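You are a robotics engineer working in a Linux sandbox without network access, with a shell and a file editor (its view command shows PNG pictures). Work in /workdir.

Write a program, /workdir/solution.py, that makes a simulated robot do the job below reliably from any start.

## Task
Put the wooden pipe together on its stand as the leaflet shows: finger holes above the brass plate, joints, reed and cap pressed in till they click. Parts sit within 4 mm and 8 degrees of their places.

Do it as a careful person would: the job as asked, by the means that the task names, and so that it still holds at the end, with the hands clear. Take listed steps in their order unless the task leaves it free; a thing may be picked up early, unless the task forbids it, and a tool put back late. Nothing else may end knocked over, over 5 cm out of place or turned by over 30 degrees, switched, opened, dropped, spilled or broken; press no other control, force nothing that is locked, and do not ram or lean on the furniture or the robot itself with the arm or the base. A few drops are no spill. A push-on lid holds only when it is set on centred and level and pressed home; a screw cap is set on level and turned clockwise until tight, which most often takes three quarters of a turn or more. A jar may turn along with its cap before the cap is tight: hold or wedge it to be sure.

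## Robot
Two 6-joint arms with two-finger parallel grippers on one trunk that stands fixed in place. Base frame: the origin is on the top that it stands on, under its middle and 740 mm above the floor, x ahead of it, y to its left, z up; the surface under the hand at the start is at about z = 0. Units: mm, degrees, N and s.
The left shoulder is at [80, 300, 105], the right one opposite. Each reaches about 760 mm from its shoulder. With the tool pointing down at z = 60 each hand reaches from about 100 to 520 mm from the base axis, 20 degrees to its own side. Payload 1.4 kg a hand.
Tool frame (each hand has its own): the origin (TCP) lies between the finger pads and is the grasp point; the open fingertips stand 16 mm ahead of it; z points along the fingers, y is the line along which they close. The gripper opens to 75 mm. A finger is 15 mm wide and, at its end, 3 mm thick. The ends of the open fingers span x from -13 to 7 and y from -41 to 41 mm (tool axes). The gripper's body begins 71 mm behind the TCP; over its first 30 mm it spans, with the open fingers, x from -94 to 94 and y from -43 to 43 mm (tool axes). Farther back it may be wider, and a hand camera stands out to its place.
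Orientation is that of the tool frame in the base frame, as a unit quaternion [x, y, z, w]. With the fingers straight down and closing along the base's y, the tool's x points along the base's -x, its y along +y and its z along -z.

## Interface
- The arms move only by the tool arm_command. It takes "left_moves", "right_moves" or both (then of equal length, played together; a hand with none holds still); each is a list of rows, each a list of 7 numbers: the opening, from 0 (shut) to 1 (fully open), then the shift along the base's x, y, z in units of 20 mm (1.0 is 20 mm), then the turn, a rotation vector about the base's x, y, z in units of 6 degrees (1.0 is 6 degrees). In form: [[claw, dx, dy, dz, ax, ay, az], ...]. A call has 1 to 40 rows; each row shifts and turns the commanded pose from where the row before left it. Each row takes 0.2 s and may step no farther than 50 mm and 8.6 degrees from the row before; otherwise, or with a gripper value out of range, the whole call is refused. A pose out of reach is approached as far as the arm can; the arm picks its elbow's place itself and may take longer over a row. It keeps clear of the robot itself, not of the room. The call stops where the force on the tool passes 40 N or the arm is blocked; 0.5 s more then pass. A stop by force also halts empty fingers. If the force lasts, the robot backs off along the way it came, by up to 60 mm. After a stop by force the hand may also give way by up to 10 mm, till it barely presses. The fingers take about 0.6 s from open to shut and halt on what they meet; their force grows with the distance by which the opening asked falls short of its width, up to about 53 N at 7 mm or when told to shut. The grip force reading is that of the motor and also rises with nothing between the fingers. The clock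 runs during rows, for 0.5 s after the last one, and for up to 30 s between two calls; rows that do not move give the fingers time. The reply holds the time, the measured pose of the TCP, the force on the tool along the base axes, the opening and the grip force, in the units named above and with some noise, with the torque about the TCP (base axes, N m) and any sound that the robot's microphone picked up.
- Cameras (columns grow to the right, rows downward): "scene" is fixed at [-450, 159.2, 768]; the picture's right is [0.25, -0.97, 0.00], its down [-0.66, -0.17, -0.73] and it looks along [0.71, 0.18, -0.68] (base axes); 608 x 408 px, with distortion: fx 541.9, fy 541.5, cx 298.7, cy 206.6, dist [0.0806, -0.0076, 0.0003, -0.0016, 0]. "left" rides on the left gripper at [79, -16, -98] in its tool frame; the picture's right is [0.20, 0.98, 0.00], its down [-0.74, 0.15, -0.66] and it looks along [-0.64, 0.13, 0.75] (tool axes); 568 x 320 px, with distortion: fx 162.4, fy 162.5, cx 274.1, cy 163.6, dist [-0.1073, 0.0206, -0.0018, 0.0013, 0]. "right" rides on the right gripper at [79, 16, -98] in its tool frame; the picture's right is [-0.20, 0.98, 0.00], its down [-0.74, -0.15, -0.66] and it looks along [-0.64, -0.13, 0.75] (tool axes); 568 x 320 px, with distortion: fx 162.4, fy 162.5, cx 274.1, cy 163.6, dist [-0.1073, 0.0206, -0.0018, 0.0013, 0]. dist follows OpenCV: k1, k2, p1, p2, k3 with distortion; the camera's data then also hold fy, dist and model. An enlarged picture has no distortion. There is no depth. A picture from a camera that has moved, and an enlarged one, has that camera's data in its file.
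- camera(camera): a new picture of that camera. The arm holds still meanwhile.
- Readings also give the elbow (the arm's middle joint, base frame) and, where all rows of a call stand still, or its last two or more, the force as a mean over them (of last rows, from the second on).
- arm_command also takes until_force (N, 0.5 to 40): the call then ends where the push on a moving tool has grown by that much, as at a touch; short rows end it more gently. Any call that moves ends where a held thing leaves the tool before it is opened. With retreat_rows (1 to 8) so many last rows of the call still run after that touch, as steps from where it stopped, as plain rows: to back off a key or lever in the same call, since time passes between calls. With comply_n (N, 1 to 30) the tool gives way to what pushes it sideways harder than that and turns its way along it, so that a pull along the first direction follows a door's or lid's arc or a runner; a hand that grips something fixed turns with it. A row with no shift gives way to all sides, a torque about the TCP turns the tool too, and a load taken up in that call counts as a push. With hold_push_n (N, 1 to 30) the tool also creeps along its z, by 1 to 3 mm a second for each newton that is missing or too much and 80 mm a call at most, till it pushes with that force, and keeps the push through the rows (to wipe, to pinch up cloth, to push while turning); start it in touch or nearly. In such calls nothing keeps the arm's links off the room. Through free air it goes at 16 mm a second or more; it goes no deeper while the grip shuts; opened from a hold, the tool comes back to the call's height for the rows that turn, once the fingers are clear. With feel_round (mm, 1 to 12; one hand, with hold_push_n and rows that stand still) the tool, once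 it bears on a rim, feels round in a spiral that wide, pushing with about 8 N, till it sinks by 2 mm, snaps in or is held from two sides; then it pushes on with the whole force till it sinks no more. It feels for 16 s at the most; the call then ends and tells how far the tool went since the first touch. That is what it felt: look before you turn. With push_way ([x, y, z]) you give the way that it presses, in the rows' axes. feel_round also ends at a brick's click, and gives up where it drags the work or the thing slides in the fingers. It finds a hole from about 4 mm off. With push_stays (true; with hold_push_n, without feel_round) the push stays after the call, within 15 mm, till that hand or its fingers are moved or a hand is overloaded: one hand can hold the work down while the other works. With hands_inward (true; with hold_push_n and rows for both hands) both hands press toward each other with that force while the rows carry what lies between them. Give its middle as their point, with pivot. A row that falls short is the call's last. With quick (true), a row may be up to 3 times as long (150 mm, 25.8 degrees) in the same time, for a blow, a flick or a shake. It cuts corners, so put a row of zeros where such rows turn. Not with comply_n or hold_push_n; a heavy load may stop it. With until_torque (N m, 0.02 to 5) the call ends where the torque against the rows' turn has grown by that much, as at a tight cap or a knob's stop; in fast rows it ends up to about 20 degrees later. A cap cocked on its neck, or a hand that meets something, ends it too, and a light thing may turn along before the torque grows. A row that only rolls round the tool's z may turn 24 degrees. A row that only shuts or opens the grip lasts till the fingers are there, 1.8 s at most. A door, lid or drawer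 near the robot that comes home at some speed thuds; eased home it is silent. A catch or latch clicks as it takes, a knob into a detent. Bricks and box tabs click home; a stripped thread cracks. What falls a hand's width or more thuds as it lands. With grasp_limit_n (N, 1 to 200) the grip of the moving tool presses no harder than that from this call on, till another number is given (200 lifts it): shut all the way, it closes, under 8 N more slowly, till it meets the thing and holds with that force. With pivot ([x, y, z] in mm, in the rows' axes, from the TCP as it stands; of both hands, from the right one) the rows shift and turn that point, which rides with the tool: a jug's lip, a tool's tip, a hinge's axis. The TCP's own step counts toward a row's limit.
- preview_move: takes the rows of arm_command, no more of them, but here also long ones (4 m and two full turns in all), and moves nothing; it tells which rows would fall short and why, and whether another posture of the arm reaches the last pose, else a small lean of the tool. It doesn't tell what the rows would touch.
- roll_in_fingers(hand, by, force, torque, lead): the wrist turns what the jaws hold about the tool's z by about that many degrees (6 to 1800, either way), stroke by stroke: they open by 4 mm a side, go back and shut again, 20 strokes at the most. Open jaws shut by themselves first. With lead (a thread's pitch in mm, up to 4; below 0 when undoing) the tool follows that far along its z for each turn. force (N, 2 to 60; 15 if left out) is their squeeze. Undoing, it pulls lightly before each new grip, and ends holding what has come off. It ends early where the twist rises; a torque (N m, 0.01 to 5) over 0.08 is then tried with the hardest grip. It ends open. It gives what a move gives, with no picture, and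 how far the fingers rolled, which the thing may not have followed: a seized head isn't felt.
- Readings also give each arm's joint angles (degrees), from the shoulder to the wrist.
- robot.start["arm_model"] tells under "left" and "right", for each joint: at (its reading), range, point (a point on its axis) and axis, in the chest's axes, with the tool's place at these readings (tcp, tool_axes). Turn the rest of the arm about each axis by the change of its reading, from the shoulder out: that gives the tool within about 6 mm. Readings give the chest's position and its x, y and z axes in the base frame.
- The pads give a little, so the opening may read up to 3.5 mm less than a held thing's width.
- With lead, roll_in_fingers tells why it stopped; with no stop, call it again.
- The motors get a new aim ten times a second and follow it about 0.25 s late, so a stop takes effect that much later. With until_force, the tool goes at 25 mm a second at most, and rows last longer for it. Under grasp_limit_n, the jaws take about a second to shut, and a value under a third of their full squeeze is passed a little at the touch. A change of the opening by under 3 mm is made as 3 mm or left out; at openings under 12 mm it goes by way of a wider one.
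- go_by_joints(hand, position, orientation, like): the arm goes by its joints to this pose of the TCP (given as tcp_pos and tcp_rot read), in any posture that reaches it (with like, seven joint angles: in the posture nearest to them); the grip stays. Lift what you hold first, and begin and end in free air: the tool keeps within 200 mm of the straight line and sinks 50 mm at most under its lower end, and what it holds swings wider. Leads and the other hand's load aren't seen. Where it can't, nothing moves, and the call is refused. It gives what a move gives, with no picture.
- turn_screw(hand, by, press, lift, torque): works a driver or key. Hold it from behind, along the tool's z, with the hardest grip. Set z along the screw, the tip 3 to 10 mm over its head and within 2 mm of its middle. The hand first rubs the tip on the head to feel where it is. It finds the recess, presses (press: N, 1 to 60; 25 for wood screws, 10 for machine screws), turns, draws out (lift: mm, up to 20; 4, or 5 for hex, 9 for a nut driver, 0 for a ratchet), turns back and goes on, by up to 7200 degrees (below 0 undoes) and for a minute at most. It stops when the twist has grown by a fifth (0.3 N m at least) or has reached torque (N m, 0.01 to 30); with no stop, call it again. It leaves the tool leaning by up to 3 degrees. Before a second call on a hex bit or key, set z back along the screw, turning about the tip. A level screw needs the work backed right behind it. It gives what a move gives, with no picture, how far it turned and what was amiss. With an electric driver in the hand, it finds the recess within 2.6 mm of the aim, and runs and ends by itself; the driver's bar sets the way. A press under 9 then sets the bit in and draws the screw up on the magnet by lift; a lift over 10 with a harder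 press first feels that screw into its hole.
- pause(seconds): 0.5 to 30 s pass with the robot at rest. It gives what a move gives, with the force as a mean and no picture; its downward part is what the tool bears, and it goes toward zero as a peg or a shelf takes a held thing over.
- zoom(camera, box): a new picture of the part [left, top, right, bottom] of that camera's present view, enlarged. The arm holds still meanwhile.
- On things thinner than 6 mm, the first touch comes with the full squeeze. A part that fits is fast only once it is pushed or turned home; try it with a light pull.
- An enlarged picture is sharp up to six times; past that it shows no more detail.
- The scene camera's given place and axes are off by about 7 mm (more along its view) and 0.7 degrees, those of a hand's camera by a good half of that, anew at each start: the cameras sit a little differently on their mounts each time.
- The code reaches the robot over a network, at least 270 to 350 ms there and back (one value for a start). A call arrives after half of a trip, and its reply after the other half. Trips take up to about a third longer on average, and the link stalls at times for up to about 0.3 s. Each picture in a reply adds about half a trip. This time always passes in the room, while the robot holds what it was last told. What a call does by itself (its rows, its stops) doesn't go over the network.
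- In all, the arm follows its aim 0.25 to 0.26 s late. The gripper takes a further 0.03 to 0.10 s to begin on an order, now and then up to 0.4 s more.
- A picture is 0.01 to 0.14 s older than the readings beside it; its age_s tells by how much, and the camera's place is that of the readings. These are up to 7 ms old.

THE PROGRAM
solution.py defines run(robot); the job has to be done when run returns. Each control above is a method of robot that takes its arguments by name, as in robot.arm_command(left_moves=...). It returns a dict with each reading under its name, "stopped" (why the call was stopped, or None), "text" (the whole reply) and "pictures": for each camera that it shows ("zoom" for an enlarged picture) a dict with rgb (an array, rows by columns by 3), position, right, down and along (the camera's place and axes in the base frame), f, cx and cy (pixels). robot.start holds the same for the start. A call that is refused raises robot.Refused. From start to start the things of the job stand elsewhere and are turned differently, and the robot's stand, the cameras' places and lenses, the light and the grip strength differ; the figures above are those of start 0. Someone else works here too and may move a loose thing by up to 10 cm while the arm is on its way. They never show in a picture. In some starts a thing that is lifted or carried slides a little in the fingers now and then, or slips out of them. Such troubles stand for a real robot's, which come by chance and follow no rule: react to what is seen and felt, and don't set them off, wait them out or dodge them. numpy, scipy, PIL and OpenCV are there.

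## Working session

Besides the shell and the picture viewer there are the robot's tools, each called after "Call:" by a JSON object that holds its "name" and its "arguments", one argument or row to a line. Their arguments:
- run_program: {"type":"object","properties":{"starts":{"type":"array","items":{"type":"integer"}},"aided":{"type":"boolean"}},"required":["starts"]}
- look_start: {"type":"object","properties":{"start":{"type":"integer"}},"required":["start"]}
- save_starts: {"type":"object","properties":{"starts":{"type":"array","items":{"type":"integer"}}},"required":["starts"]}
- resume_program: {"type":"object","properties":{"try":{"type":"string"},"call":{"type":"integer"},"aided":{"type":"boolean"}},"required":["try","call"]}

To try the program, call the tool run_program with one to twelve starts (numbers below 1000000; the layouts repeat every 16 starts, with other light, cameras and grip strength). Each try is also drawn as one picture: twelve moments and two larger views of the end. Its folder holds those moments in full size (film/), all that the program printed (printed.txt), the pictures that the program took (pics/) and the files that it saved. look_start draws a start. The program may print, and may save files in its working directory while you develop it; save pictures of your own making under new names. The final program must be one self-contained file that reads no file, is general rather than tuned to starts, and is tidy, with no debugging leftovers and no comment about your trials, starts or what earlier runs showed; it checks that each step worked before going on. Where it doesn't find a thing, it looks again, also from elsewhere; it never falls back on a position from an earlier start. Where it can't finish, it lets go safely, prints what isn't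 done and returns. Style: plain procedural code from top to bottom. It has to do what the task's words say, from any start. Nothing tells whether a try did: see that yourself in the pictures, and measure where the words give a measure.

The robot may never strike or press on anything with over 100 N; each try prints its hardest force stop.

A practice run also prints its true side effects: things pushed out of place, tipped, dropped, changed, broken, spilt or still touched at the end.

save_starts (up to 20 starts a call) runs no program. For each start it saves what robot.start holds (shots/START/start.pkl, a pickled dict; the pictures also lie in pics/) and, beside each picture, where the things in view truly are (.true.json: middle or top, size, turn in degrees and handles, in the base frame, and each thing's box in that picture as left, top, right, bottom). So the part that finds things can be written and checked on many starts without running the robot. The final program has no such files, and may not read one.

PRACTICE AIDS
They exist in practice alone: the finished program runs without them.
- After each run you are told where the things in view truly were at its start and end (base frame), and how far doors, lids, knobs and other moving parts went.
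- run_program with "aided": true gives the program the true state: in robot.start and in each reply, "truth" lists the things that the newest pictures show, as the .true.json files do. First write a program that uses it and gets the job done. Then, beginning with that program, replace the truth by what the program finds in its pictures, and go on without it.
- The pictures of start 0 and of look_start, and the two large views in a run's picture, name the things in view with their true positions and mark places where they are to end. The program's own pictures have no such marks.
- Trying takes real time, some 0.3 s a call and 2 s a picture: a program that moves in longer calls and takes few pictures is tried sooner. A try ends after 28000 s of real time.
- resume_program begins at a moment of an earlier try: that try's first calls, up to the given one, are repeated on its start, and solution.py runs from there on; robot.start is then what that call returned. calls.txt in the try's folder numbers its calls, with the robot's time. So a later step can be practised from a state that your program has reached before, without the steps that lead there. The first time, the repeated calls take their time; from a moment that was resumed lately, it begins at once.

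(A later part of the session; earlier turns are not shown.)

```bash
cd /workdir && cat src/m_fit.py src/z_run.py
```

```text
# ---------------------------------------------------------------- fitting the parts

def height_of(w, name):
    return place_of(w, name)[2, 3] - place_of(w, STEPS[name].on)[2, 3]


def tool_for(w, name, height, yaw, aside=(0, 0)):
    return shift(*aside, 0) @ place_for(w, name, height, yaw) @ inverse(spot_of(w, name).pose)


def line_up(w, name, yaw, height):
    """Brings the held part exactly over its place."""
    on = STEPS[name].on
    for _ in range(5):
        rim = place_for(w, name, SHAPES[on].height)
        if not holding(w, name) or not check(w, [name, on], carry(rim, sleeve(22, -16, 26 + height - SHAPES[on].height))):
            return False
        tool = tool_for(w, name, height, yaw)
        miss = np.linalg.norm(gap(tool, true_tool(w, w.joints))[:2])
        dbg('miss', gap(tool, true_tool(w, w.joints)))  #DEV
        if not reach(w, tool, 4):
            return False
        if miss < 1.5:
            break
    return miss < 4


def bear_down(w, most, depth):
    """Pushes straight down, harder and harder, till a click, a force or a depth. The soft joints get aims to suit."""
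    start, trim, clicked = true_tool(w, w.joints), solve_joints(w.aimed, w.base) - w.joints, set(w.clicked)
    goal, rest, effort = w.joints, np.clip(w.force[Z], -2, 2), torques(w, w.joints)
    for force in np.arange(2.5, 1.15 * most, 2.5):
        aims = [goal + trim + force * effort * (GIVE + FLEX)]
        if strain(w, as_read(w, aims[0])) > 0.88:  # push and come back in one call
            aims = 3 * aims + [solve_joints(w.aimed, w.base)]
        done = leeway(aims[0]) > -2 and command(w, aims, 4 if len(aims) == 1 else 6)
        load = w.force[Z] - rest
        bent = w.joints - load * effort * FLEX
        sunk = start[2, 3] - true_tool(w, bent)[2, 3]
        goal = joints_for(w, shift(0, 0, -sunk) @ start)
        trim += (goal - bent) * [0.2, 0.2, 0.2, 0.6, 0.6, 0.6]
        dbg('bear', force, gap(true_tool(w, bent), start), 'F', w.force, 'w', w.opening, done, 'strain', strain(w, w.aimed), len(aims))  #DEV
        if not done or w.clicked > clicked or sunk > depth or load > most + 2:
            break
    command(w, np.linspace(solve_joints(w.aimed, w.base), goal, 5)[1:], 4)
    dbg('eased', gap(true_tool(w, w.joints), start), 'F', w.force)  #DEV


def lower(w, tool):
    """Lets the hand straight down to a pose, or till the part meets something."""
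    left, lead = true_tool(w, w.joints)[2, 3] - tool[2, 3], 0.8 * lag(w)
    while left > 0.5:
        lead[2] = np.clip(0.6 * lag(w)[2], -2.5, 2.5)
        done = command(w, [joints_for(w, shift(0, 0, max(left - 3.5, 0)) @ tool)], 2, lead)
        before, left = left, true_tool(w, w.joints)[2, 3] - tool[2, 3]
        dbg('lower', gap(true_tool(w, w.joints), tool), 'F', w.force)  #DEV
        if not done or before - left < 1 or w.force[2] > 8:
            break


def insert(w, name, yaw):
    """Sets the held part into or onto its place, as far as it goes lightly."""
    rule = STEPS[name]
    rim = SHAPES[rule.on].height
    if rule.entry > rim + 1 and not (line_up(w, name, yaw, rule.entry + 6)
                                     and straight(w, tool_for(w, name, rim + 6, yaw), 3, until_force=8)):
        return False
    for aside in np.r_[[[0, 0]] * 2, ring(1.2, 0, 4)[:, :2], ring(2.2, 0, 6)[:, :2]]:
        if not line_up(w, name, yaw, rim + 6):
            return False
        reach(w, tool_for(w, name, rim + 1.5, yaw, aside), 3, 0.35)
        lower(w, tool_for(w, name, rule.seat, yaw, aside))
        if height_of(w, name) > rule.seat + 1.5:
            bear_down(w, 3, height_of(w, name) - rule.seat)
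        dbg('inserted', name, height_of(w, name), aside)  #DEV
        if height_of(w, name) < rim - 4:
            return True
        straight(w, tool_for(w, name, rim + 6, yaw), 4)
    return False


def press_home(w, name):
    """Presses the held part in till it clicks."""
    if name not in w.clicked:
        set_fingers(w, 0, grasp_limit_n=60)
        bear_down(w, 32, height_of(w, name) - STEPS[name].seat + 4)


def leave_on_pipe(w, name):
    """Lets go of a part on the pipe. It can't be lower than its seat, however far the fingers slid."""
    height = max(STEPS[name].seat, height_of(w, name))
    note(w, name, place_for(w, name, height, yaw_of(place_of(w, name))), ON_PIPE)
    back_off(w, name)


def set_down(w, name, T):
    """Puts the held part down gently at T, on the table or in the rack."""
    if not travel(w, joints_for(w, shift(0, 0, 40) @ T @ inverse(spot_of(w, name).pose))) or not holding(w, name):
        return
    check(w, [name])
    tool = T @ inverse(spot_of(w, name).pose)
    reach(w, shift(0, 0, 22 if name in RACKED else 6) @ tool, 5)
    lower(w, shift(0, 0, -1) @ tool)
    note(w, name, T, ON_TABLE)
    back_off(w, name)


def let_go(w, name):
    """Lets the held part down where it is, till it rests on something, and opens the fingers."""
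    lower(w, shift(0, 0, -corners_of(w, name)[:, 2].min()) @ true_tool(w, w.joints))
    note(w, name, place_of(w, name), ON_PIPE)
    back_off(w, name)


def bring(w, name, plan):
    """Carries a part from where it lies to the pipe, or else to where it is easier to take."""
    rule = STEPS[name]
    if not take(w, name, plan.grip):
        return
    origin = place_of(w, name)
    if origin[2, 2] < 0.7 and name in HOLES:
        w.faced.discard(name)  # a lying joint may have rolled
    straight(w, shift(0, 0, 40) @ true_tool(w, w.joints), 6)
    if holding(w, name):
        check(w, [name])
        if plan.relay is not None:
            set_down(w, name, plan.relay)
        elif (travel(w, joints_for(w, tool_for(w, name, rule.entry + 20, plan.yaw))) and holding(w, name)
              and check(w, [name]) and insert(w, name, plan.yaw)):
            if name == "cap" or (name == "reed" and abs(facing_error(w, name, plan.yaw)) < 3):
                press_home(w, name)
            leave_on_pipe(w, name)
    if spot_of(w, name).held and holding(w, name):
        straight(w, shift(0, 0, max(0, rule.entry + 20 - height_of(w, name)) * on_pipe(w, name, 50)) @ true_tool(w, w.joints), 4)
        for T in [origin, *free_places(w, name, origin)[:20]]:
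            if spot_of(w, name).held and holding(w, name):
                set_down(w, name, T)
    if spot_of(w, name).held and holding(w, name):
        let_go(w, name)
    if spot_of(w, name).held:
        print("The", name, "slipped out of the fingers.")
        forget(w, name)


def move_stand(w, distance):
    """Sets the stand about that much farther from the arm."""
    T, turns = place_of(w, "stand"), np.arange(-50, 51, 10)
    places = shift(*(distance * turn(Z, bearing(T[:3, 3] - w.base[:3, 3]) + turns)[:, :3, 0]).T) @ T
    gaps = room_for(w, "stand", places)
    place = places[np.argmax(np.minimum(gaps, 25) + 60 * np.cos(np.radians(turns)) - 1000 * (gaps < 6))]
    grips = grasps("stand", AZIMUTHS).reshape(-1, 4, 4)
    merit = ease(w, "stand", T, grips, 15) + ease(w, "stand", place, grips, 15) + 2 * strength(w, T @ grips)
    dbg('room', gaps, merit.max(), place)  #DEV
    if gaps.max() >= 6 and np.isfinite(merit.max()) and take(w, "stand", grips[merit.argmax()]):
        held = inverse(spot_of(w, "stand").pose)
        if straight(w, shift(0, 0, 12) @ T @ held, 3):
            reach(w, shift(0, 0, 12) @ place @ held, 4)
        now = place_of(w, "stand")
        now[2, 3] = 0
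        lower(w, now @ held)
        note(w, "stand", shift(*now[:3, 3]) @ turn(Z, yaw_of(now)), ON_TABLE)
        back_off(w, "stand")


def make_room(w):
    """Makes sure where the stand is, and that the arm has room to get over the pipe; false if it is not found."""
    for _ in range(3):
        if not locate(w, "stand"):
            return False
        distance = np.linalg.norm((place_of(w, "stand") - w.base)[:2, 3])
        if distance > 235 or "stand" in w.handled:
            break
        move_stand(w, max(42, 220 - distance))
    return True


def measure_facing(w, names):
    """Looks at upright joints from round about, till it is sure which way their finger holes face."""
    target = np.mean([middle_of(w, name) for name in names], axis=0)
    near, yaws = bearing(w.base[:3, 3] - target), {name: [] for name in names}
    for view, side in enumerate((0, 100, -100, 50)):
        unsure = [name for name, found in yaws.items()
                  if (np.abs(wrap(np.diff(found))) > 2.5).all() and (found or view < 2 or name not in w.faced)]
        if not unsure:
            break
        azimuth = yaw_of(place_of(w, unsure[-1])) - 90 + side / 5 if unsure[-1] in w.faced else near + side
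        if go_look(w, target, 140 + 30 * len(names), from_side(target, azimuth, 20)):
            for name in unsure:
                for camera in (w.hand, "scene"):
                    pic = picture(w, corners_of(w, name, 8), camera)
                    if recheck(w, pic, name) and find_holes(w, pic, name):
                        yaws[name].append(yaw_of(place_of(w, name)))
    for name, found in yaws.items():
        if found:
            spin_estimate(w, name, np.median(wrap(np.array(found) - found[-1])))
    dbg('yaws', *[np.array(found) for found in yaws.values()], 'stand', yaw_of(place_of(w, "stand")))  #DEV


def stroke(w, name, angle):
    """Turns an upright part where it stands, by the angle or by as much of it as the arm can."""
    T = place_of(w, name)
    grips = grasps(name, AZIMUTHS)
    each, merit, merits = ease(w, name, T, grips, 0, any_side=True), ease(w, name, T, grips, 0), []
    for count in range(1, int(abs(angle) // 10) + 2):
        merit = np.minimum(merit, np.roll(each, -count * int(np.sign(angle)), 0))
        merits.append(merit + min(10 * count, abs(angle)) / 40 + 1.5 * (10 * count > abs(angle) - 1))
    count, i, k = np.unravel_index(np.argmax(merits), np.shape(merits))
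    angle = np.clip(angle, -10 * (count + 1), 10 * (count + 1))
    dbg('stroke', angle, np.max(merits), 'az', AZIMUTHS[i], 'tilt', np.degrees(np.arccos(-grips[0, k, 2, 2])))  #DEV
    if not np.isfinite(np.max(merits)) or not take(w, name, grips[i, k]):
        return False
    axis = shift(*middle_of(w, name))
    start = true_tool(w, w.joints)
    tools = axis @ turn(Z, np.linspace(0, angle, int(abs(angle) / 3.5) + 3)) @ inverse(axis) @ start
    while len(tools) > 1 and not in_reach(w, joints_for(w, tools)):
        w.refused.append(joints_for(w, tools[-1]))
        tools = tools[:len(tools) * 2 // 3]
    if command(w, joints_for(w, tools), lead=0.5 * lag(w)):
        home_in(w, tools[-1])
    dbg('turned', gap(true_tool(w, w.joints), tools[-1]), 'F', w.force)  #DEV
    if name in w.clicked:
        for other in w.clicked - {name}:
            spin_estimate(w, other, gap(true_tool(w, w.joints), start)[5])
    note(w, name, place_of(w, name), ON_PIPE)
    back_off(w, name)
    return True


def face(w, name):
    """Turns a joint on the pipe till its finger holes are over the plate, or the reed till its flat side is."""
    for _ in range(10 if name in HOLES else 3):
        if name in HOLES:
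            measure_facing(w, sorted({"thick joint", name}, reverse=True))
        error = facing_error(w, name, yaw_of(place_of(w, name))) if name in w.faced else 100
        dbg('facing error', error)  #DEV
        if abs(error) < (2 if name in HOLES else 4):
            return True
        stroke(w, name, error)
        if name == "reed":
            inspect(w, name, 20)
    return False


def take_in_place(w, name):
    """Takes a part on the pipe so that the hand can press it down."""
    T, grips = place_of(w, name), grasps(name, AZIMUTHS).reshape(-1, 4, 4)
    merit = ease(w, name, T, grips, 0) + strength(w, T @ grips)
    dbg('in place', merit.max(), 'tilt', np.degrees(np.arccos(-grips[merit.argmax(), 2, 2])))  #DEV
    return np.isfinite(merit.max()) and take(w, name, grips[merit.argmax()])


def on_pipe(w, name, play=None):
    """Whether a part is thought to be upright on the pipe, no more than play above its seat."""
    if name not in STEPS or name not in w.things or STEPS[name].on not in w.things:
        return False
    T, play = place_of(w, name), play or (25 if STEPS[name].clicks else 3)
    miss = gap(T, place_for(w, name, STEPS[name].seat))
    return np.linalg.norm(miss[:2]) < 13 and -4 < miss[2] < play and T[2, 2] > 0.95


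def locate(w, name):
    """Makes sure where a loose thing is, and searches for it if it has gone."""
    for attempt in range(4):
        centre = w.lost[name][:3, 3] if name in w.lost else np.mean(w.table, axis=0)
        if name not in w.things and name in w.handled & set(STEPS):
            seat = place_for(w, name, STEPS[name].seat + 4 * STEPS[name].clicks)
            if np.linalg.norm(centre[:2] - seat[:2, 3]) < 30:  # it may have dropped into its place
                note(w, name, seat, ON_PIPE)
                if inspect(w, name, 20) and on_pipe(w, name):
                    return True
                forget(w, name)
        if name not in w.things and name in RACKED:
            locate(w, "rack")
        if name not in w.things and not search(w, SHAPES, centre, 120 * (1 + attempt), 14):
            w.handled.add(name)
        if name in w.things:
            if inspect(w, name):
                return True
            forget(w, name)
    return False


def turn_aside(w, least, most):
    """Turns the pipe on its peg, if need be, till its finger holes face about that many degrees away from the arm."""
    T = place_of(w, "thick joint")
    angle = wrap(yaw_of(T) - 90 - bearing(w.base[:3, 3] - T[:3, 3]))
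    excess = np.copysign(np.clip(abs(angle), least, most), angle) - angle
    if abs(excess) > 20:
        stroke(w, "thick joint", excess)


def fetch(w, name):
    """Finds a part and brings it to the pipe. A part in the rack is first turned there, so that it arrives facing right."""
    for _ in range(10):
        if not locate(w, name) or on_pipe(w, name):
            return
        racked = name in RACKED and place_of(w, name)[2, 2] > 0.7
        if racked and name in HOLES:
            measure_facing(w, [name])
        if racked and name not in w.faced and stroke(w, name, 120):
            continue
        plan = plan_carry(w, name)
        if plan and racked and plan.relay is None and name in w.faced:
            error = facing_error(w, name, plan.yaw)
            if abs(error) > 1 and stroke(w, name, error):
                continue
        if plan:
            bring(w, name, plan)
        if on_pipe(w, name):
            return
        if name == "bell" and not make_room(w):
            return


def fit_part(w, name):
    """One step of the leaflet, tried till it is seen to be done."""
    w.part, clicks = name, STEPS[name].clicks
    if name in RACKED:  # the slim joint's holes have to show, and the fingers need the reed's flat sides
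        turn_aside(w, 60 if name == "reed" else 0, 120 if name == "reed" else 110)
    for _ in range(7):
        if not on_pipe(w, name):
            fetch(w, name)
            if not on_pipe(w, name):
                return False
        if not inspect(w, name, 20):
            if name not in w.clicked:
                forget(w, name)
            continue
        dbg('on pipe', name, gap(place_of(w, name), place_for(w, name, STEPS[name].seat))[:3], 'tilt', np.degrees(np.arccos(min(place_of(w, name)[2, 2], 1))))  #DEV
        if on_pipe(w, name, 6 if clicks else 3) and (name in w.clicked or not clicks):
            return "thick joint" not in w.clicked or not clicks or face(w, "thick joint")
        w.clicked.discard(name)
        if clicks and on_pipe(w, name) and (name == "cap" or face(w, name) or name == "reed") and take_in_place(w, name):
            press_home(w, name)
            leave_on_pipe(w, name)
    return False


def lean_of(w):
    return (middle_of(w, "cap") - middle_of(w, "stand")) * [1, 1, 0]


def straighten(w):
    """The joints have some play: moves the top of the pipe till it is seen to stand over the peg."""
    inspect(w, "stand")
    beyond = np.zeros(3)  # the pipe springs back part of the way
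    for tolerance in (2, 2.2, 2.4, 2.6, 2.8, 3, 3.4, 3.8):
        seen = inspect(w, "cap", 20)
        dbg('lean', lean_of(w), 'beyond', beyond)  #DEV
        if seen and np.linalg.norm(lean_of(w)) < tolerance:
            return True
        if seen and take_in_place(w, "cap"):
            beyond = np.clip(0.7 * beyond + 0.6 * lean_of(w), -5, 5)
            reach(w, shift(*-lean_of(w) - beyond) @ true_tool(w, w.joints), 2, 0.4)
            dbg('straightened', lean_of(w), w.force)  #DEV
            reach(w, shift(*-lean_of(w)) @ true_tool(w, w.joints), 2, 0.4)
            note(w, "cap", place_of(w, "cap"), ON_PIPE)
            back_off(w, "cap")
    return False
# ---------------------------------------------------------------- the job

def begin(robot, hand):
    """All that is known at the start, for working with one hand."""
    start, other = robot.start, {"left": "right", "right": "left"}[hand]
    bases = {"left": shift(60, 300, 105), "right": shift(60, -300, 105)}
    w = SimpleNamespace(
        robot=robot, hand=hand, base=bases[hand], aimed=tool_read(start, hand), claw=1.0, lenses=start["pictures"],
        mount=inverse(tool_read(start, hand)) @ given_pose(start["pictures"][hand]),
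        scene=given_pose(start["pictures"]["scene"]), random=np.random.default_rng(0),
        part=None, clicked=set(), handled=set(), refused=[], floor=120, margin=20)
    take_reading(w, start)
    clear_estimate(w)
    chain = frames(solve_joints(tool_read(start, other), bases[other]), bases[other])
    w.idle = np.r_[placed(chain[-1], finger_balls(75)), body_balls(w, chain)]
    ends = (w.idle[:, :3] - w.idle[:, 3:]).min(0) * [1, 1, 0], (w.idle[:, :3] + w.idle[:, 3:]).max(0)
    w.idle_box = block(patch(*np.transpose(ends)))
    return w


def overview(w):
    """Finds the large things in the scene's picture, and gives the middle of the work place."""
    discover(w, picture(w, camera="scene"), ["leaflet", "stand", "rack", "bell"])
    places = [carry(place_of(w, name), [[0, -300 * (name == "leaflet"), 0]])[0] for name in w.things]
    return np.mean(places or [w.base[:3, 3] + [250, 0, 0]], axis=0)


def survey(w, centre):
    """Calibrates the arm and finds all things, from high above them at first; false if that fails."""
    straight(w, shift(0, 0, 150 - true_tool(w, w.joints)[2, 3]) @ true_tool(w, w.joints), 15)
    for _ in range(4):
        if search(w, ["leaflet", "stand"], centre, 250, 20) and calibrate(w):
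            break
        clear_estimate(w)
        centre = overview(w)
    else:
        return False
    for _ in range(3):
        w.floor = 0 if search(w, SHAPES, centre, 300, 20) else 70
        for name in [name for name in w.things if name != "leaflet" and spot_of(w, name).views < 2]:
            if not inspect(w, name):
                forget(w, name)
                del w.lost[name]
    w.floor, w.margin = 0, 15
    w.table = np.array([middle_of(w, name)[:2] for name in w.things if name != "leaflet"])
    return True


def step_back(w):
    """Lets go of what the hand may still hold, and takes the hand well away from everything."""
    for name in [name for name in w.things if spot_of(w, name).held]:
        let_go(w, name)
    if "stand" in w.things:
        w.margin, target = 50, middle_of(w, "stand") + 100 * UP
        go_look(w, target, 330, from_side(target, bearing(w.base[:3, 3] - target), 45))


def run(robot):
    for hand in ("left", "right"):
        w = begin(robot, hand)
        centre = overview(w)
        if centre[1] * w.base[1, 3] > 0:  # the things lie before this hand
            break
    undone = list(STEPS)
    try:
        if survey(w, centre) and make_room(w):
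            while undone and fit_part(w, undone[0]):
                undone.pop(0)
            if not undone and not straighten(w):
                undone.append("setting the pipe straight")
    except robot.Refused as refusal:
        print("The robot refused a move:", refusal)
        w.aimed = w.read
    step_back(w)
    print("Not done: " + ", ".join(undone) + "." if undone else "The pipe is together.")
    return w  #DEV
```

```bash
cd /workdir && cat src/d_outline.py src/e_picture.py src/f_estimate.py
```

```text
# ---------------------------------------------------------------- outlines

def behind_lathe(profile, points, eye):
    ray = eye - points
    length = np.linalg.norm(ray, axis=1, keepdims=True)
    ray = ray / length
    (r, h), (dr, dh) = profile.T, (np.roll(profile, -1, 0) - profile).T
    dh = np.where(np.abs(dh) < 1e-3, 1e-3, dh)
    start, rate = (points[:, 2:] - h) / dh, ray[:, 2:] / dh
    radius, growth = r + dr * start, dr * rate
    a = (ray[:, :2] ** 2).sum(1, keepdims=True) - growth ** 2
    b = (ray[:, :2] * points[:, :2]).sum(1, keepdims=True) - radius * growth
    square = b * b - a * ((points[:, :2] ** 2).sum(1, keepdims=True) - radius ** 2)
    t = (np.multiply.outer([1, -1], np.sqrt(np.abs(square))) - b) / np.where(np.abs(a) < 1e-12, 1e-12, a)
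    return ((square > 0) & (t > 1.5) & (t < length) & (np.abs(start + rate * t - 0.5) <= 0.5)).any((0, 2))


def behind_block(planes, points, eye):
    rate = unit(eye - points) @ planes[:, :3].T
    t = -(points @ planes[:, :3].T + planes[:, 3]) / np.where(np.abs(rate) < 1e-9, 1e-9, rate)
    enter, leave = np.where(rate < 0, t, -1e9).max(1), np.where(rate >= 0, t, 1e9).min(1)
    return (leave > np.maximum(enter, 0) + 0.7) & (enter < np.linalg.norm(eye - points, axis=1))


def behind_solids(solids, points, eye):
    hidden = np.zeros(len(points), bool)
    for solid in solids:
        if "profile" in solid:
            hidden |= behind_lathe(solid["profile"], points, eye)
        elif "planes" in solid:
            hidden |= behind_block(solid["planes"], points, eye)
    return hidden


def behind_balls(balls, points, eye):
    """For each point and ball, whether the ball hides the point."""
    offset, ray = balls[:, :3] - eye, points - eye
    along = np.clip(ray @ offset.T / (ray ** 2).sum(1, keepdims=True), 0, 1)
    return ((along[..., None] * ray[:, None] - offset) ** 2).sum(2) < balls[:, 3] ** 2


def dotted(starts, ends, step):
    """Points along straight lines, with their directions."""
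    counts = np.maximum(1, (np.linalg.norm(ends - starts, axis=1) / step).astype(int))
    line = np.repeat(np.arange(len(counts)), counts)
    share = (np.arange(counts.sum()) - (np.cumsum(counts) - counts)[line] + 0.5) / counts[line]
    return starts[line] + (ends - starts)[line] * share[:, None], unit(ends - starts)[line]


def lathe_edges(profile, eye, step):
    following = np.roll(profile, -1, 0)
    normals = unit(following - profile)[:, ::-1] * [1, -1]
    distance, facing = np.hypot(*eye[:2]) + 1e-6, np.arctan2(eye[1], eye[0])
    edges = []
    for (r, h), (r2, h2), normal, before in zip(profile, following, normals, np.roll(normals, 1, 0)):
        cosine = (r - normal[1] / normal[0] * (eye[2] - h)) / distance if normal[0] > 0.05 else 1
        if abs(cosine) < 1:
            angle = facing + np.arccos(cosine) * np.array([1, -1])
            out = np.c_[np.cos(angle), np.sin(angle), [0, 0]]
            edges.append(dotted(out * r + UP * h, out * r2 + UP * h2, step))
        if r > 0:
            rim = ring(r, h, max(8, int(2 * np.pi * r / step)))
            view = np.c_[rim[:, :2] @ eye[:2] / r - r, eye[2] - rim[:, 2]]
            first, second = view @ before > 0, view @ normal > 0
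            convex = before[0] * normal[1] > before[1] * normal[0]
            keep = (first & second & (before @ normal < 0.75)) | ((first ^ second) & convex)
            edges.append((rim[keep], np.cross(UP, rim[keep]) / r))
    return edges


def outline(name, eye, step):
    """Points on the edges of a thing that show from eye (in its frame), and the edges' directions."""
    edges = []
    for solid in SHAPES[name].solids:
        if "profile" in solid:
            edges += lathe_edges(solid["profile"], eye, step)
        elif "border" in solid:
            if unit(eye - solid["border"][0])[2] > 0.2:
                edges.append(dotted(solid["border"][:-1], solid["border"][1:], step))
        else:
            ridges = solid["ridges"]
            first, second = ridges[:, 6:10] @ [*eye, 1] > 0, ridges[:, 10:] @ [*eye, 1] > 0
            sharp = (ridges[:, 6:9] * ridges[:, 10:13]).sum(1) < 0.5
            ridges = ridges[(first ^ second) | (first & second & sharp)]
            edges.append(dotted(ridges[:, :3], ridges[:, 3:6], step))
    points, directions = (np.concatenate(part) for part in zip(*edges))
    shown = ~behind_solids(SHAPES[name].solids, points, eye)
    return points[shown], directions[shown]
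# ---------------------------------------------------------------- pictures

TONES = np.array([[1 / 3, 1 / 3, 1 / 3], [1.2, -1.2, 0], [0.6, 0.6, -1.2]], np.float32)


def given_pose(raw):
    axes = np.array([raw["right"], raw["down"], raw["along"]]).T
    return pose(Rotation.from_matrix(axes).as_matrix(), raw["position"])


def read_picture(w, raw, by_hand):
    """An undistorted picture with its edge maps and the posture it was taken in."""
    joints = solve_joints(given_pose(raw) @ inverse(w.mount), w.base) if by_hand else w.joints
    tones = cv2.GaussianBlur(25 * np.sqrt(raw["rgb"].astype(np.float32) + 10) @ TONES.T, (0, 0), 0.8)
    dx, dy = cv2.Sobel(tones, -1, 1, 0) / 8, cv2.Sobel(tones, -1, 0, 1) / 8
    grain = np.dstack([(dx * dx - dy * dy).sum(2), (2 * dx * dy).sum(2)])
    grain /= np.linalg.norm(grain, axis=2, keepdims=True) + 40
    return SimpleNamespace(rgb=raw["rgb"], tones=tones, grain=cv2.GaussianBlur(grain, (0, 0), 1.2), focal=raw["f"],
                           centre=np.array([raw["cx"], raw["cy"]]), by_hand=by_hand, joints=joints,
                           opening=w.opening, colours=None)


def camera_of(w, joints, by_hand=True):
    by_hand = np.asarray(by_hand)[..., None, None]
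    return np.where(by_hand, true_tool(w, joints) @ moved(w.mount, w.errors[MOUNT]), moved(w.scene, w.errors[SCENE]))


def pixels(pic, points):
    """Where points of the camera's frame show."""
    return points[..., :2] / np.maximum(points[..., 2:], 1e-3) * pic.focal + pic.centre


def within(pic, uv, border=3):
    return ((uv > border) & (uv < np.array(pic.rgb.shape[1::-1]) - 1 - border)).all(-1)


def sample(image, uv):
    flat = np.clip(uv, -1e4, 1e4).reshape(-1, 2).astype(np.float32)
    rows = np.resize(flat, (len(flat) // 1024 + 1, 1024, 2))
    values = cv2.remap(image, rows, None, cv2.INTER_LINEAR).reshape(rows.shape[0] * 1024, -1)
    return values[:len(flat)].reshape(uv.shape[:-1] + image.shape[2:])


def in_sight(w, name, points, eye, joints, opening):
    """Which points of a thing are hidden neither by the robot nor by other things."""
    balls = robot_balls(w, joints, opening)
    hidden = behind_balls(balls[np.linalg.norm(balls[:, :3] - eye, axis=1) > balls[:, 3] + 15], points, eye).any(1)
    for other in w.things:
        T, form = place_of(w, other), SHAPES[other]
        if other != name and behind_balls(np.c_[carry(T, [form.middle]), form.size], points, eye).any():
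            hidden |= behind_solids(form.solids, carry(inverse(T), points), carry(inverse(T), [eye])[0])
    return ~hidden


def robot_balls(w, joints, opening):
    chain = true_frames(w, joints)
    return np.r_[placed(chain[-1], finger_balls(opening)), body_balls(w, chain), w.idle] + [0, 0, 0, 1.5]


def shown_edges(w, pic, name, seen):
    """The outline of a thing whose pose in the camera's frame is seen, and the share of it that shows."""
    camera = camera_of(w, pic.joints, pic.by_hand)
    step = max(3 * np.linalg.norm(seen[:3, 3]) / pic.focal, SHAPES[name].size / 30)
    points, directions = outline(name, inverse(seen)[:3, 3], step)
    keep = within(pic, pixels(pic, carry(seen, points)))
    keep[keep] = in_sight(w, name, carry(camera @ seen, points[keep]), camera[:3, 3], pic.joints, pic.opening)
    return points[keep], directions[keep], keep.sum() / max(len(keep), 1)


def edges_in_picture(pic, seen, points, directions):
    """Pixels and normals of edge points."""
    uv = pixels(pic, carry(seen, points))
    return uv, unit(pixels(pic, carry(seen, points + 0.05 * directions)) - uv)[..., ::-1] * [1, -1]


def grain_match(pic, uv, normals):
    """How well the picture's edges run along an outline."""
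    doubled = np.stack([normals[..., 0] ** 2 - normals[..., 1] ** 2, 2 * normals.prod(-1)], -1)
    return (sample(pic.grain, uv) * doubled).sum(-1).mean(-1)


def nearest_edges(pic, uv, normals, reach):
    """The offset along each normal to the likeliest edge, and a weight for it."""
    steps = np.arange(-reach - 2, reach + 3)
    line = uv[:, None] + normals[:, None] * steps[:, None]
    aside = normals[:, None, ::-1] * [1.5, -1.5]
    tones = sample(pic.tones, np.array([line - aside, line, line + aside])).mean(0)
    slope = np.linalg.norm(tones[:, 2:] - tones[:, :-2], axis=2) / 2
    here, steps = slope[:, 1:-1], steps[2:-2]
    merit = (here >= slope[:, :-2]) * (here >= slope[:, 2:]) * here / (here + 12) * np.exp(-(steps / reach) ** 2)
    best, row = merit.argmax(1), np.arange(len(uv))
    a, b, c = (slope[row, best + k] for k in range(3))
    offsets = steps[best] + np.clip(0.5 * (a - c) / np.minimum(a - 2 * b + c, -1e-6), -0.5, 0.5)
    return offsets, (merit[row, best] > 0) * within(pic, uv) * b * b / (b * b + 16)


def slide(pic, seen, uv, normals, reach):
    """Swings a pose about the camera to where its outline matches best."""
    steps = np.arange(-(reach // 2), reach // 2 + 1) * 2.0
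    shifts = np.column_stack(grid(steps, steps))
    every = len(uv) // 120 + 1
    merit = grain_match(pic, uv[::every] + shifts[:, None], normals[::every])
    best = shifts[np.argmax(merit * (1 - 0.15 * (shifts ** 2).sum(1) / reach ** 2))]
    rays = unit(np.c_[(uv.mean(0) + [[0, 0], best] - pic.centre) / pic.focal, [1, 1]])
    return pose(Rotation.from_rotvec(np.cross(*rays)).as_matrix(), [0, 0, 0]) @ seen


def swim(pic, seen, spread, point):
    """By how many pixels a point of a thing may be off."""
    slopes = np.c_[np.eye(2), -point[:2] / point[2]] @ lever(point - seen[:3, 3])[:3] * pic.focal / point[2]
    return 3 * np.sqrt(np.linalg.eigvalsh(slopes @ spread @ slopes.T)[-1])


def fit_outline(w, pic, name, expected, spread, farthest=60):
    """Fits a thing's outline, from its expected pose in the camera's frame and that pose's covariance."""
    seen, form = expected, SHAPES[name]
    points, directions, share = shown_edges(w, pic, name, seen)
    if len(points) < 14:
        return None
    reach = int(min(swim(pic, seen, spread, carry(seen, points).mean(0)), farthest))
    if reach > 5:
        seen = slide(pic, seen, *edges_in_picture(pic, seen, points, directions), reach)
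    prior = np.linalg.inv(spread)
    for k, reach in enumerate([8, 8, 6] * (reach > 10) + [5, 4, 3, 3, 2, 2, 2]):
        if k % 3 == 1:
            points, directions, share = shown_edges(w, pic, name, seen)
            if len(points) < 14:
                return None
        uv, normals = edges_in_picture(pic, seen, points, directions)
        offsets, weights = nearest_edges(pic, uv, normals, reach)
        at = carry(seen, points)
        slopes = np.c_[normals, -(normals * at[:, :2]).sum(1) / at[:, 2]] * pic.focal / at[:, 2:]
        slopes = np.c_[slopes, np.radians(np.cross(at - seen[:3, 3], slopes))]
        step, pull = np.zeros(6), prior @ gap(expected, seen)
        for _ in range(3):
            trust = weights / (1 + ((offsets - slopes @ step) / (0.35 * reach)) ** 2) / reach
            information = slopes.T @ (slopes * trust[:, None])
            step = np.linalg.solve(information + prior, slopes.T @ (trust * offsets) + pull)
        before, seen = seen, moved(seen, step)
    middle, distance = at.mean(0), np.linalg.norm(at.mean(0))
    depth = unit(middle) * distance * (0.004 + 0.3 / np.linalg.norm(uv.std(0)))
    floor = np.diag([(0.1 + 0.001 * distance) ** 2] * 3 + [0.4 ** 2] * 3) * (50 if form.size > 200 else 1)
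    floor[:3, :3] += np.outer(depth, depth)
    back = lever(before[:3, 3] - middle)
    information += 1e-4 * np.eye(6)
    return SimpleNamespace(
        seen=seen, about=before, offset=np.linalg.solve(information, slopes.T @ (trust * offsets)),
        information=np.linalg.inv(np.linalg.inv(information) + back @ floor @ back.T), share=share, count=len(uv),
        score=np.mean(weights * (np.abs(offsets - slopes @ step) < 1)), grain=grain_match(pic, uv, normals),
        joints=pic.joints, by_hand=pic.by_hand)
# ---------------------------------------------------------------- where everything is

def clear_estimate(w):
    """things names each known thing's spot; faced holds those of which it is known which way they face."""
    w.errors, w.spread = ERRORS, np.diag(ERROR_SPREAD ** 2)
    w.things, w.spots, w.sightings, w.lost, w.faced = {}, [], [], {}, set()


def new_spot(name, T, slack, held=False):
    """An estimate of a thing's pose, unsure by slack; a held thing's pose is in the tool's frame."""
    arm = lever(-T[:3, :3] @ SHAPES[name].middle)
    spin = np.r_[0, 0, 0, T[:3, 2]] * SHAPES[name].turned  # an outline tells nothing of this turn
    root = arm @ (np.eye(6) - np.outer(spin, spin)) @ np.diag(slack)
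    spread = root @ root.T + 0.1 * np.outer(spin, spin)
    return SimpleNamespace(pose=T, guess=T, slack=slack, spread=spread, prior=np.linalg.inv(spread), held=held,
                           coupling=np.zeros((6, len(ERRORS))), views=0)


def note(w, name, T, slack, held=False):
    """Starts a fresh estimate of a thing's pose."""
    w.spots.append(new_spot(name, T, slack, held))
    w.things[name] = len(w.spots) - 1
    w.lost.pop(name, None)


def spot_of(w, name):
    return w.spots[w.things[name]]


def place_of(w, name):
    spot = spot_of(w, name)
    return true_tool(w, w.joints) @ spot.pose if spot.held else spot.pose


def predict(w, joints, by_hand, poses, held):
    """Poses in the camera's frame, with their slopes by the calibration and by the poses themselves."""
    chain, camera = true_frames(w, joints), camera_of(w, joints, by_hand)
    by_hand, held = (np.asarray(flag, float)[..., None, None] for flag in (by_hand, held))
    tool = chain[..., -1, :, :]
    thing = np.where(held, tool @ poses, poses)
    at = thing[..., :3, 3]
    by_arm = np.concatenate([joint_twists(chain, at) @ bend_terms(joints), lever(at - w.base[:3, 3])], -1)
    by_camera = lever(at - camera[..., :3, 3])
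    slopes = [by_arm * (held - by_hand), -by_hand * by_camera @ axes_of(tool), (by_hand - 1) * by_camera]
    to_camera = flip(axes_of(camera))
    return (inverse(camera) @ thing, to_camera @ np.concatenate(slopes, -1),
            to_camera @ np.where(held, axes_of(tool), np.eye(6)))


def expect(w, pic, spot):
    """A thing's pose in the camera's frame, and its covariance."""
    seen, by_errors, by_pose = predict(w, pic.joints, pic.by_hand, spot.pose, spot.held)
    by_errors = by_errors - by_pose @ spot.coupling
    spread = by_errors @ w.spread @ by_errors.T + by_pose @ spot.spread @ by_pose.T
    return seen, spread + np.diag([0.5] * 3 + [0.4] * 3) ** 2


def adjust(w):
    """Robust least squares over all sightings, for the calibration and all poses."""
    if not w.sightings:
        return
    index, joints, by_hand, about, offset, information = (
        np.array([getattr(s, key) for s in w.sightings])
        for key in ("spot", "joints", "by_hand", "about", "offset", "information"))
    poses, guesses, priors, held = (
        np.array([getattr(s, key) for s in w.spots]) for key in ("pose", "guess", "prior", "held"))
    count = len(ERRORS)
    for tolerance in (1000, 60, 15, 15):
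        seen, by_errors, by_pose = predict(w, joints, by_hand, poses[index], held[index])
        miss = (offset - gap(seen, about))[..., None]
        slopes = np.concatenate([by_errors, by_pose, miss], -1)
        sums = np.zeros((len(poses), count + 7, count + 7))
        np.add.at(sums, index, flip(slopes) @ (information / (1 + flip(miss) @ information @ miss / tolerance)) @ slopes)
        own = np.linalg.inv(sums[:, count:-1, count:-1] + priors)
        coupling = own @ sums[:, count:-1, :count]
        pull = sums[:, count:-1, -1:] + priors @ gap(guesses, poses)[..., None]
        shared = (sums[:, :count, :count] - sums[:, :count, count:-1] @ coupling).sum(0)
        w.spread = np.linalg.inv(shared + np.diag(ERROR_SPREAD ** -2.0))
        step = w.spread @ ((sums[:, :count, -1:] - flip(coupling) @ pull).sum(0)[:, 0]
                           + (ERRORS - w.errors) / ERROR_SPREAD ** 2)
        w.errors = w.errors + step
        poses = moved(poses, (own @ pull)[..., 0] - coupling @ step)
    for spot, *values in zip(w.spots, poses, own, coupling):
        spot.pose, spot.spread, spot.coupling = values
```

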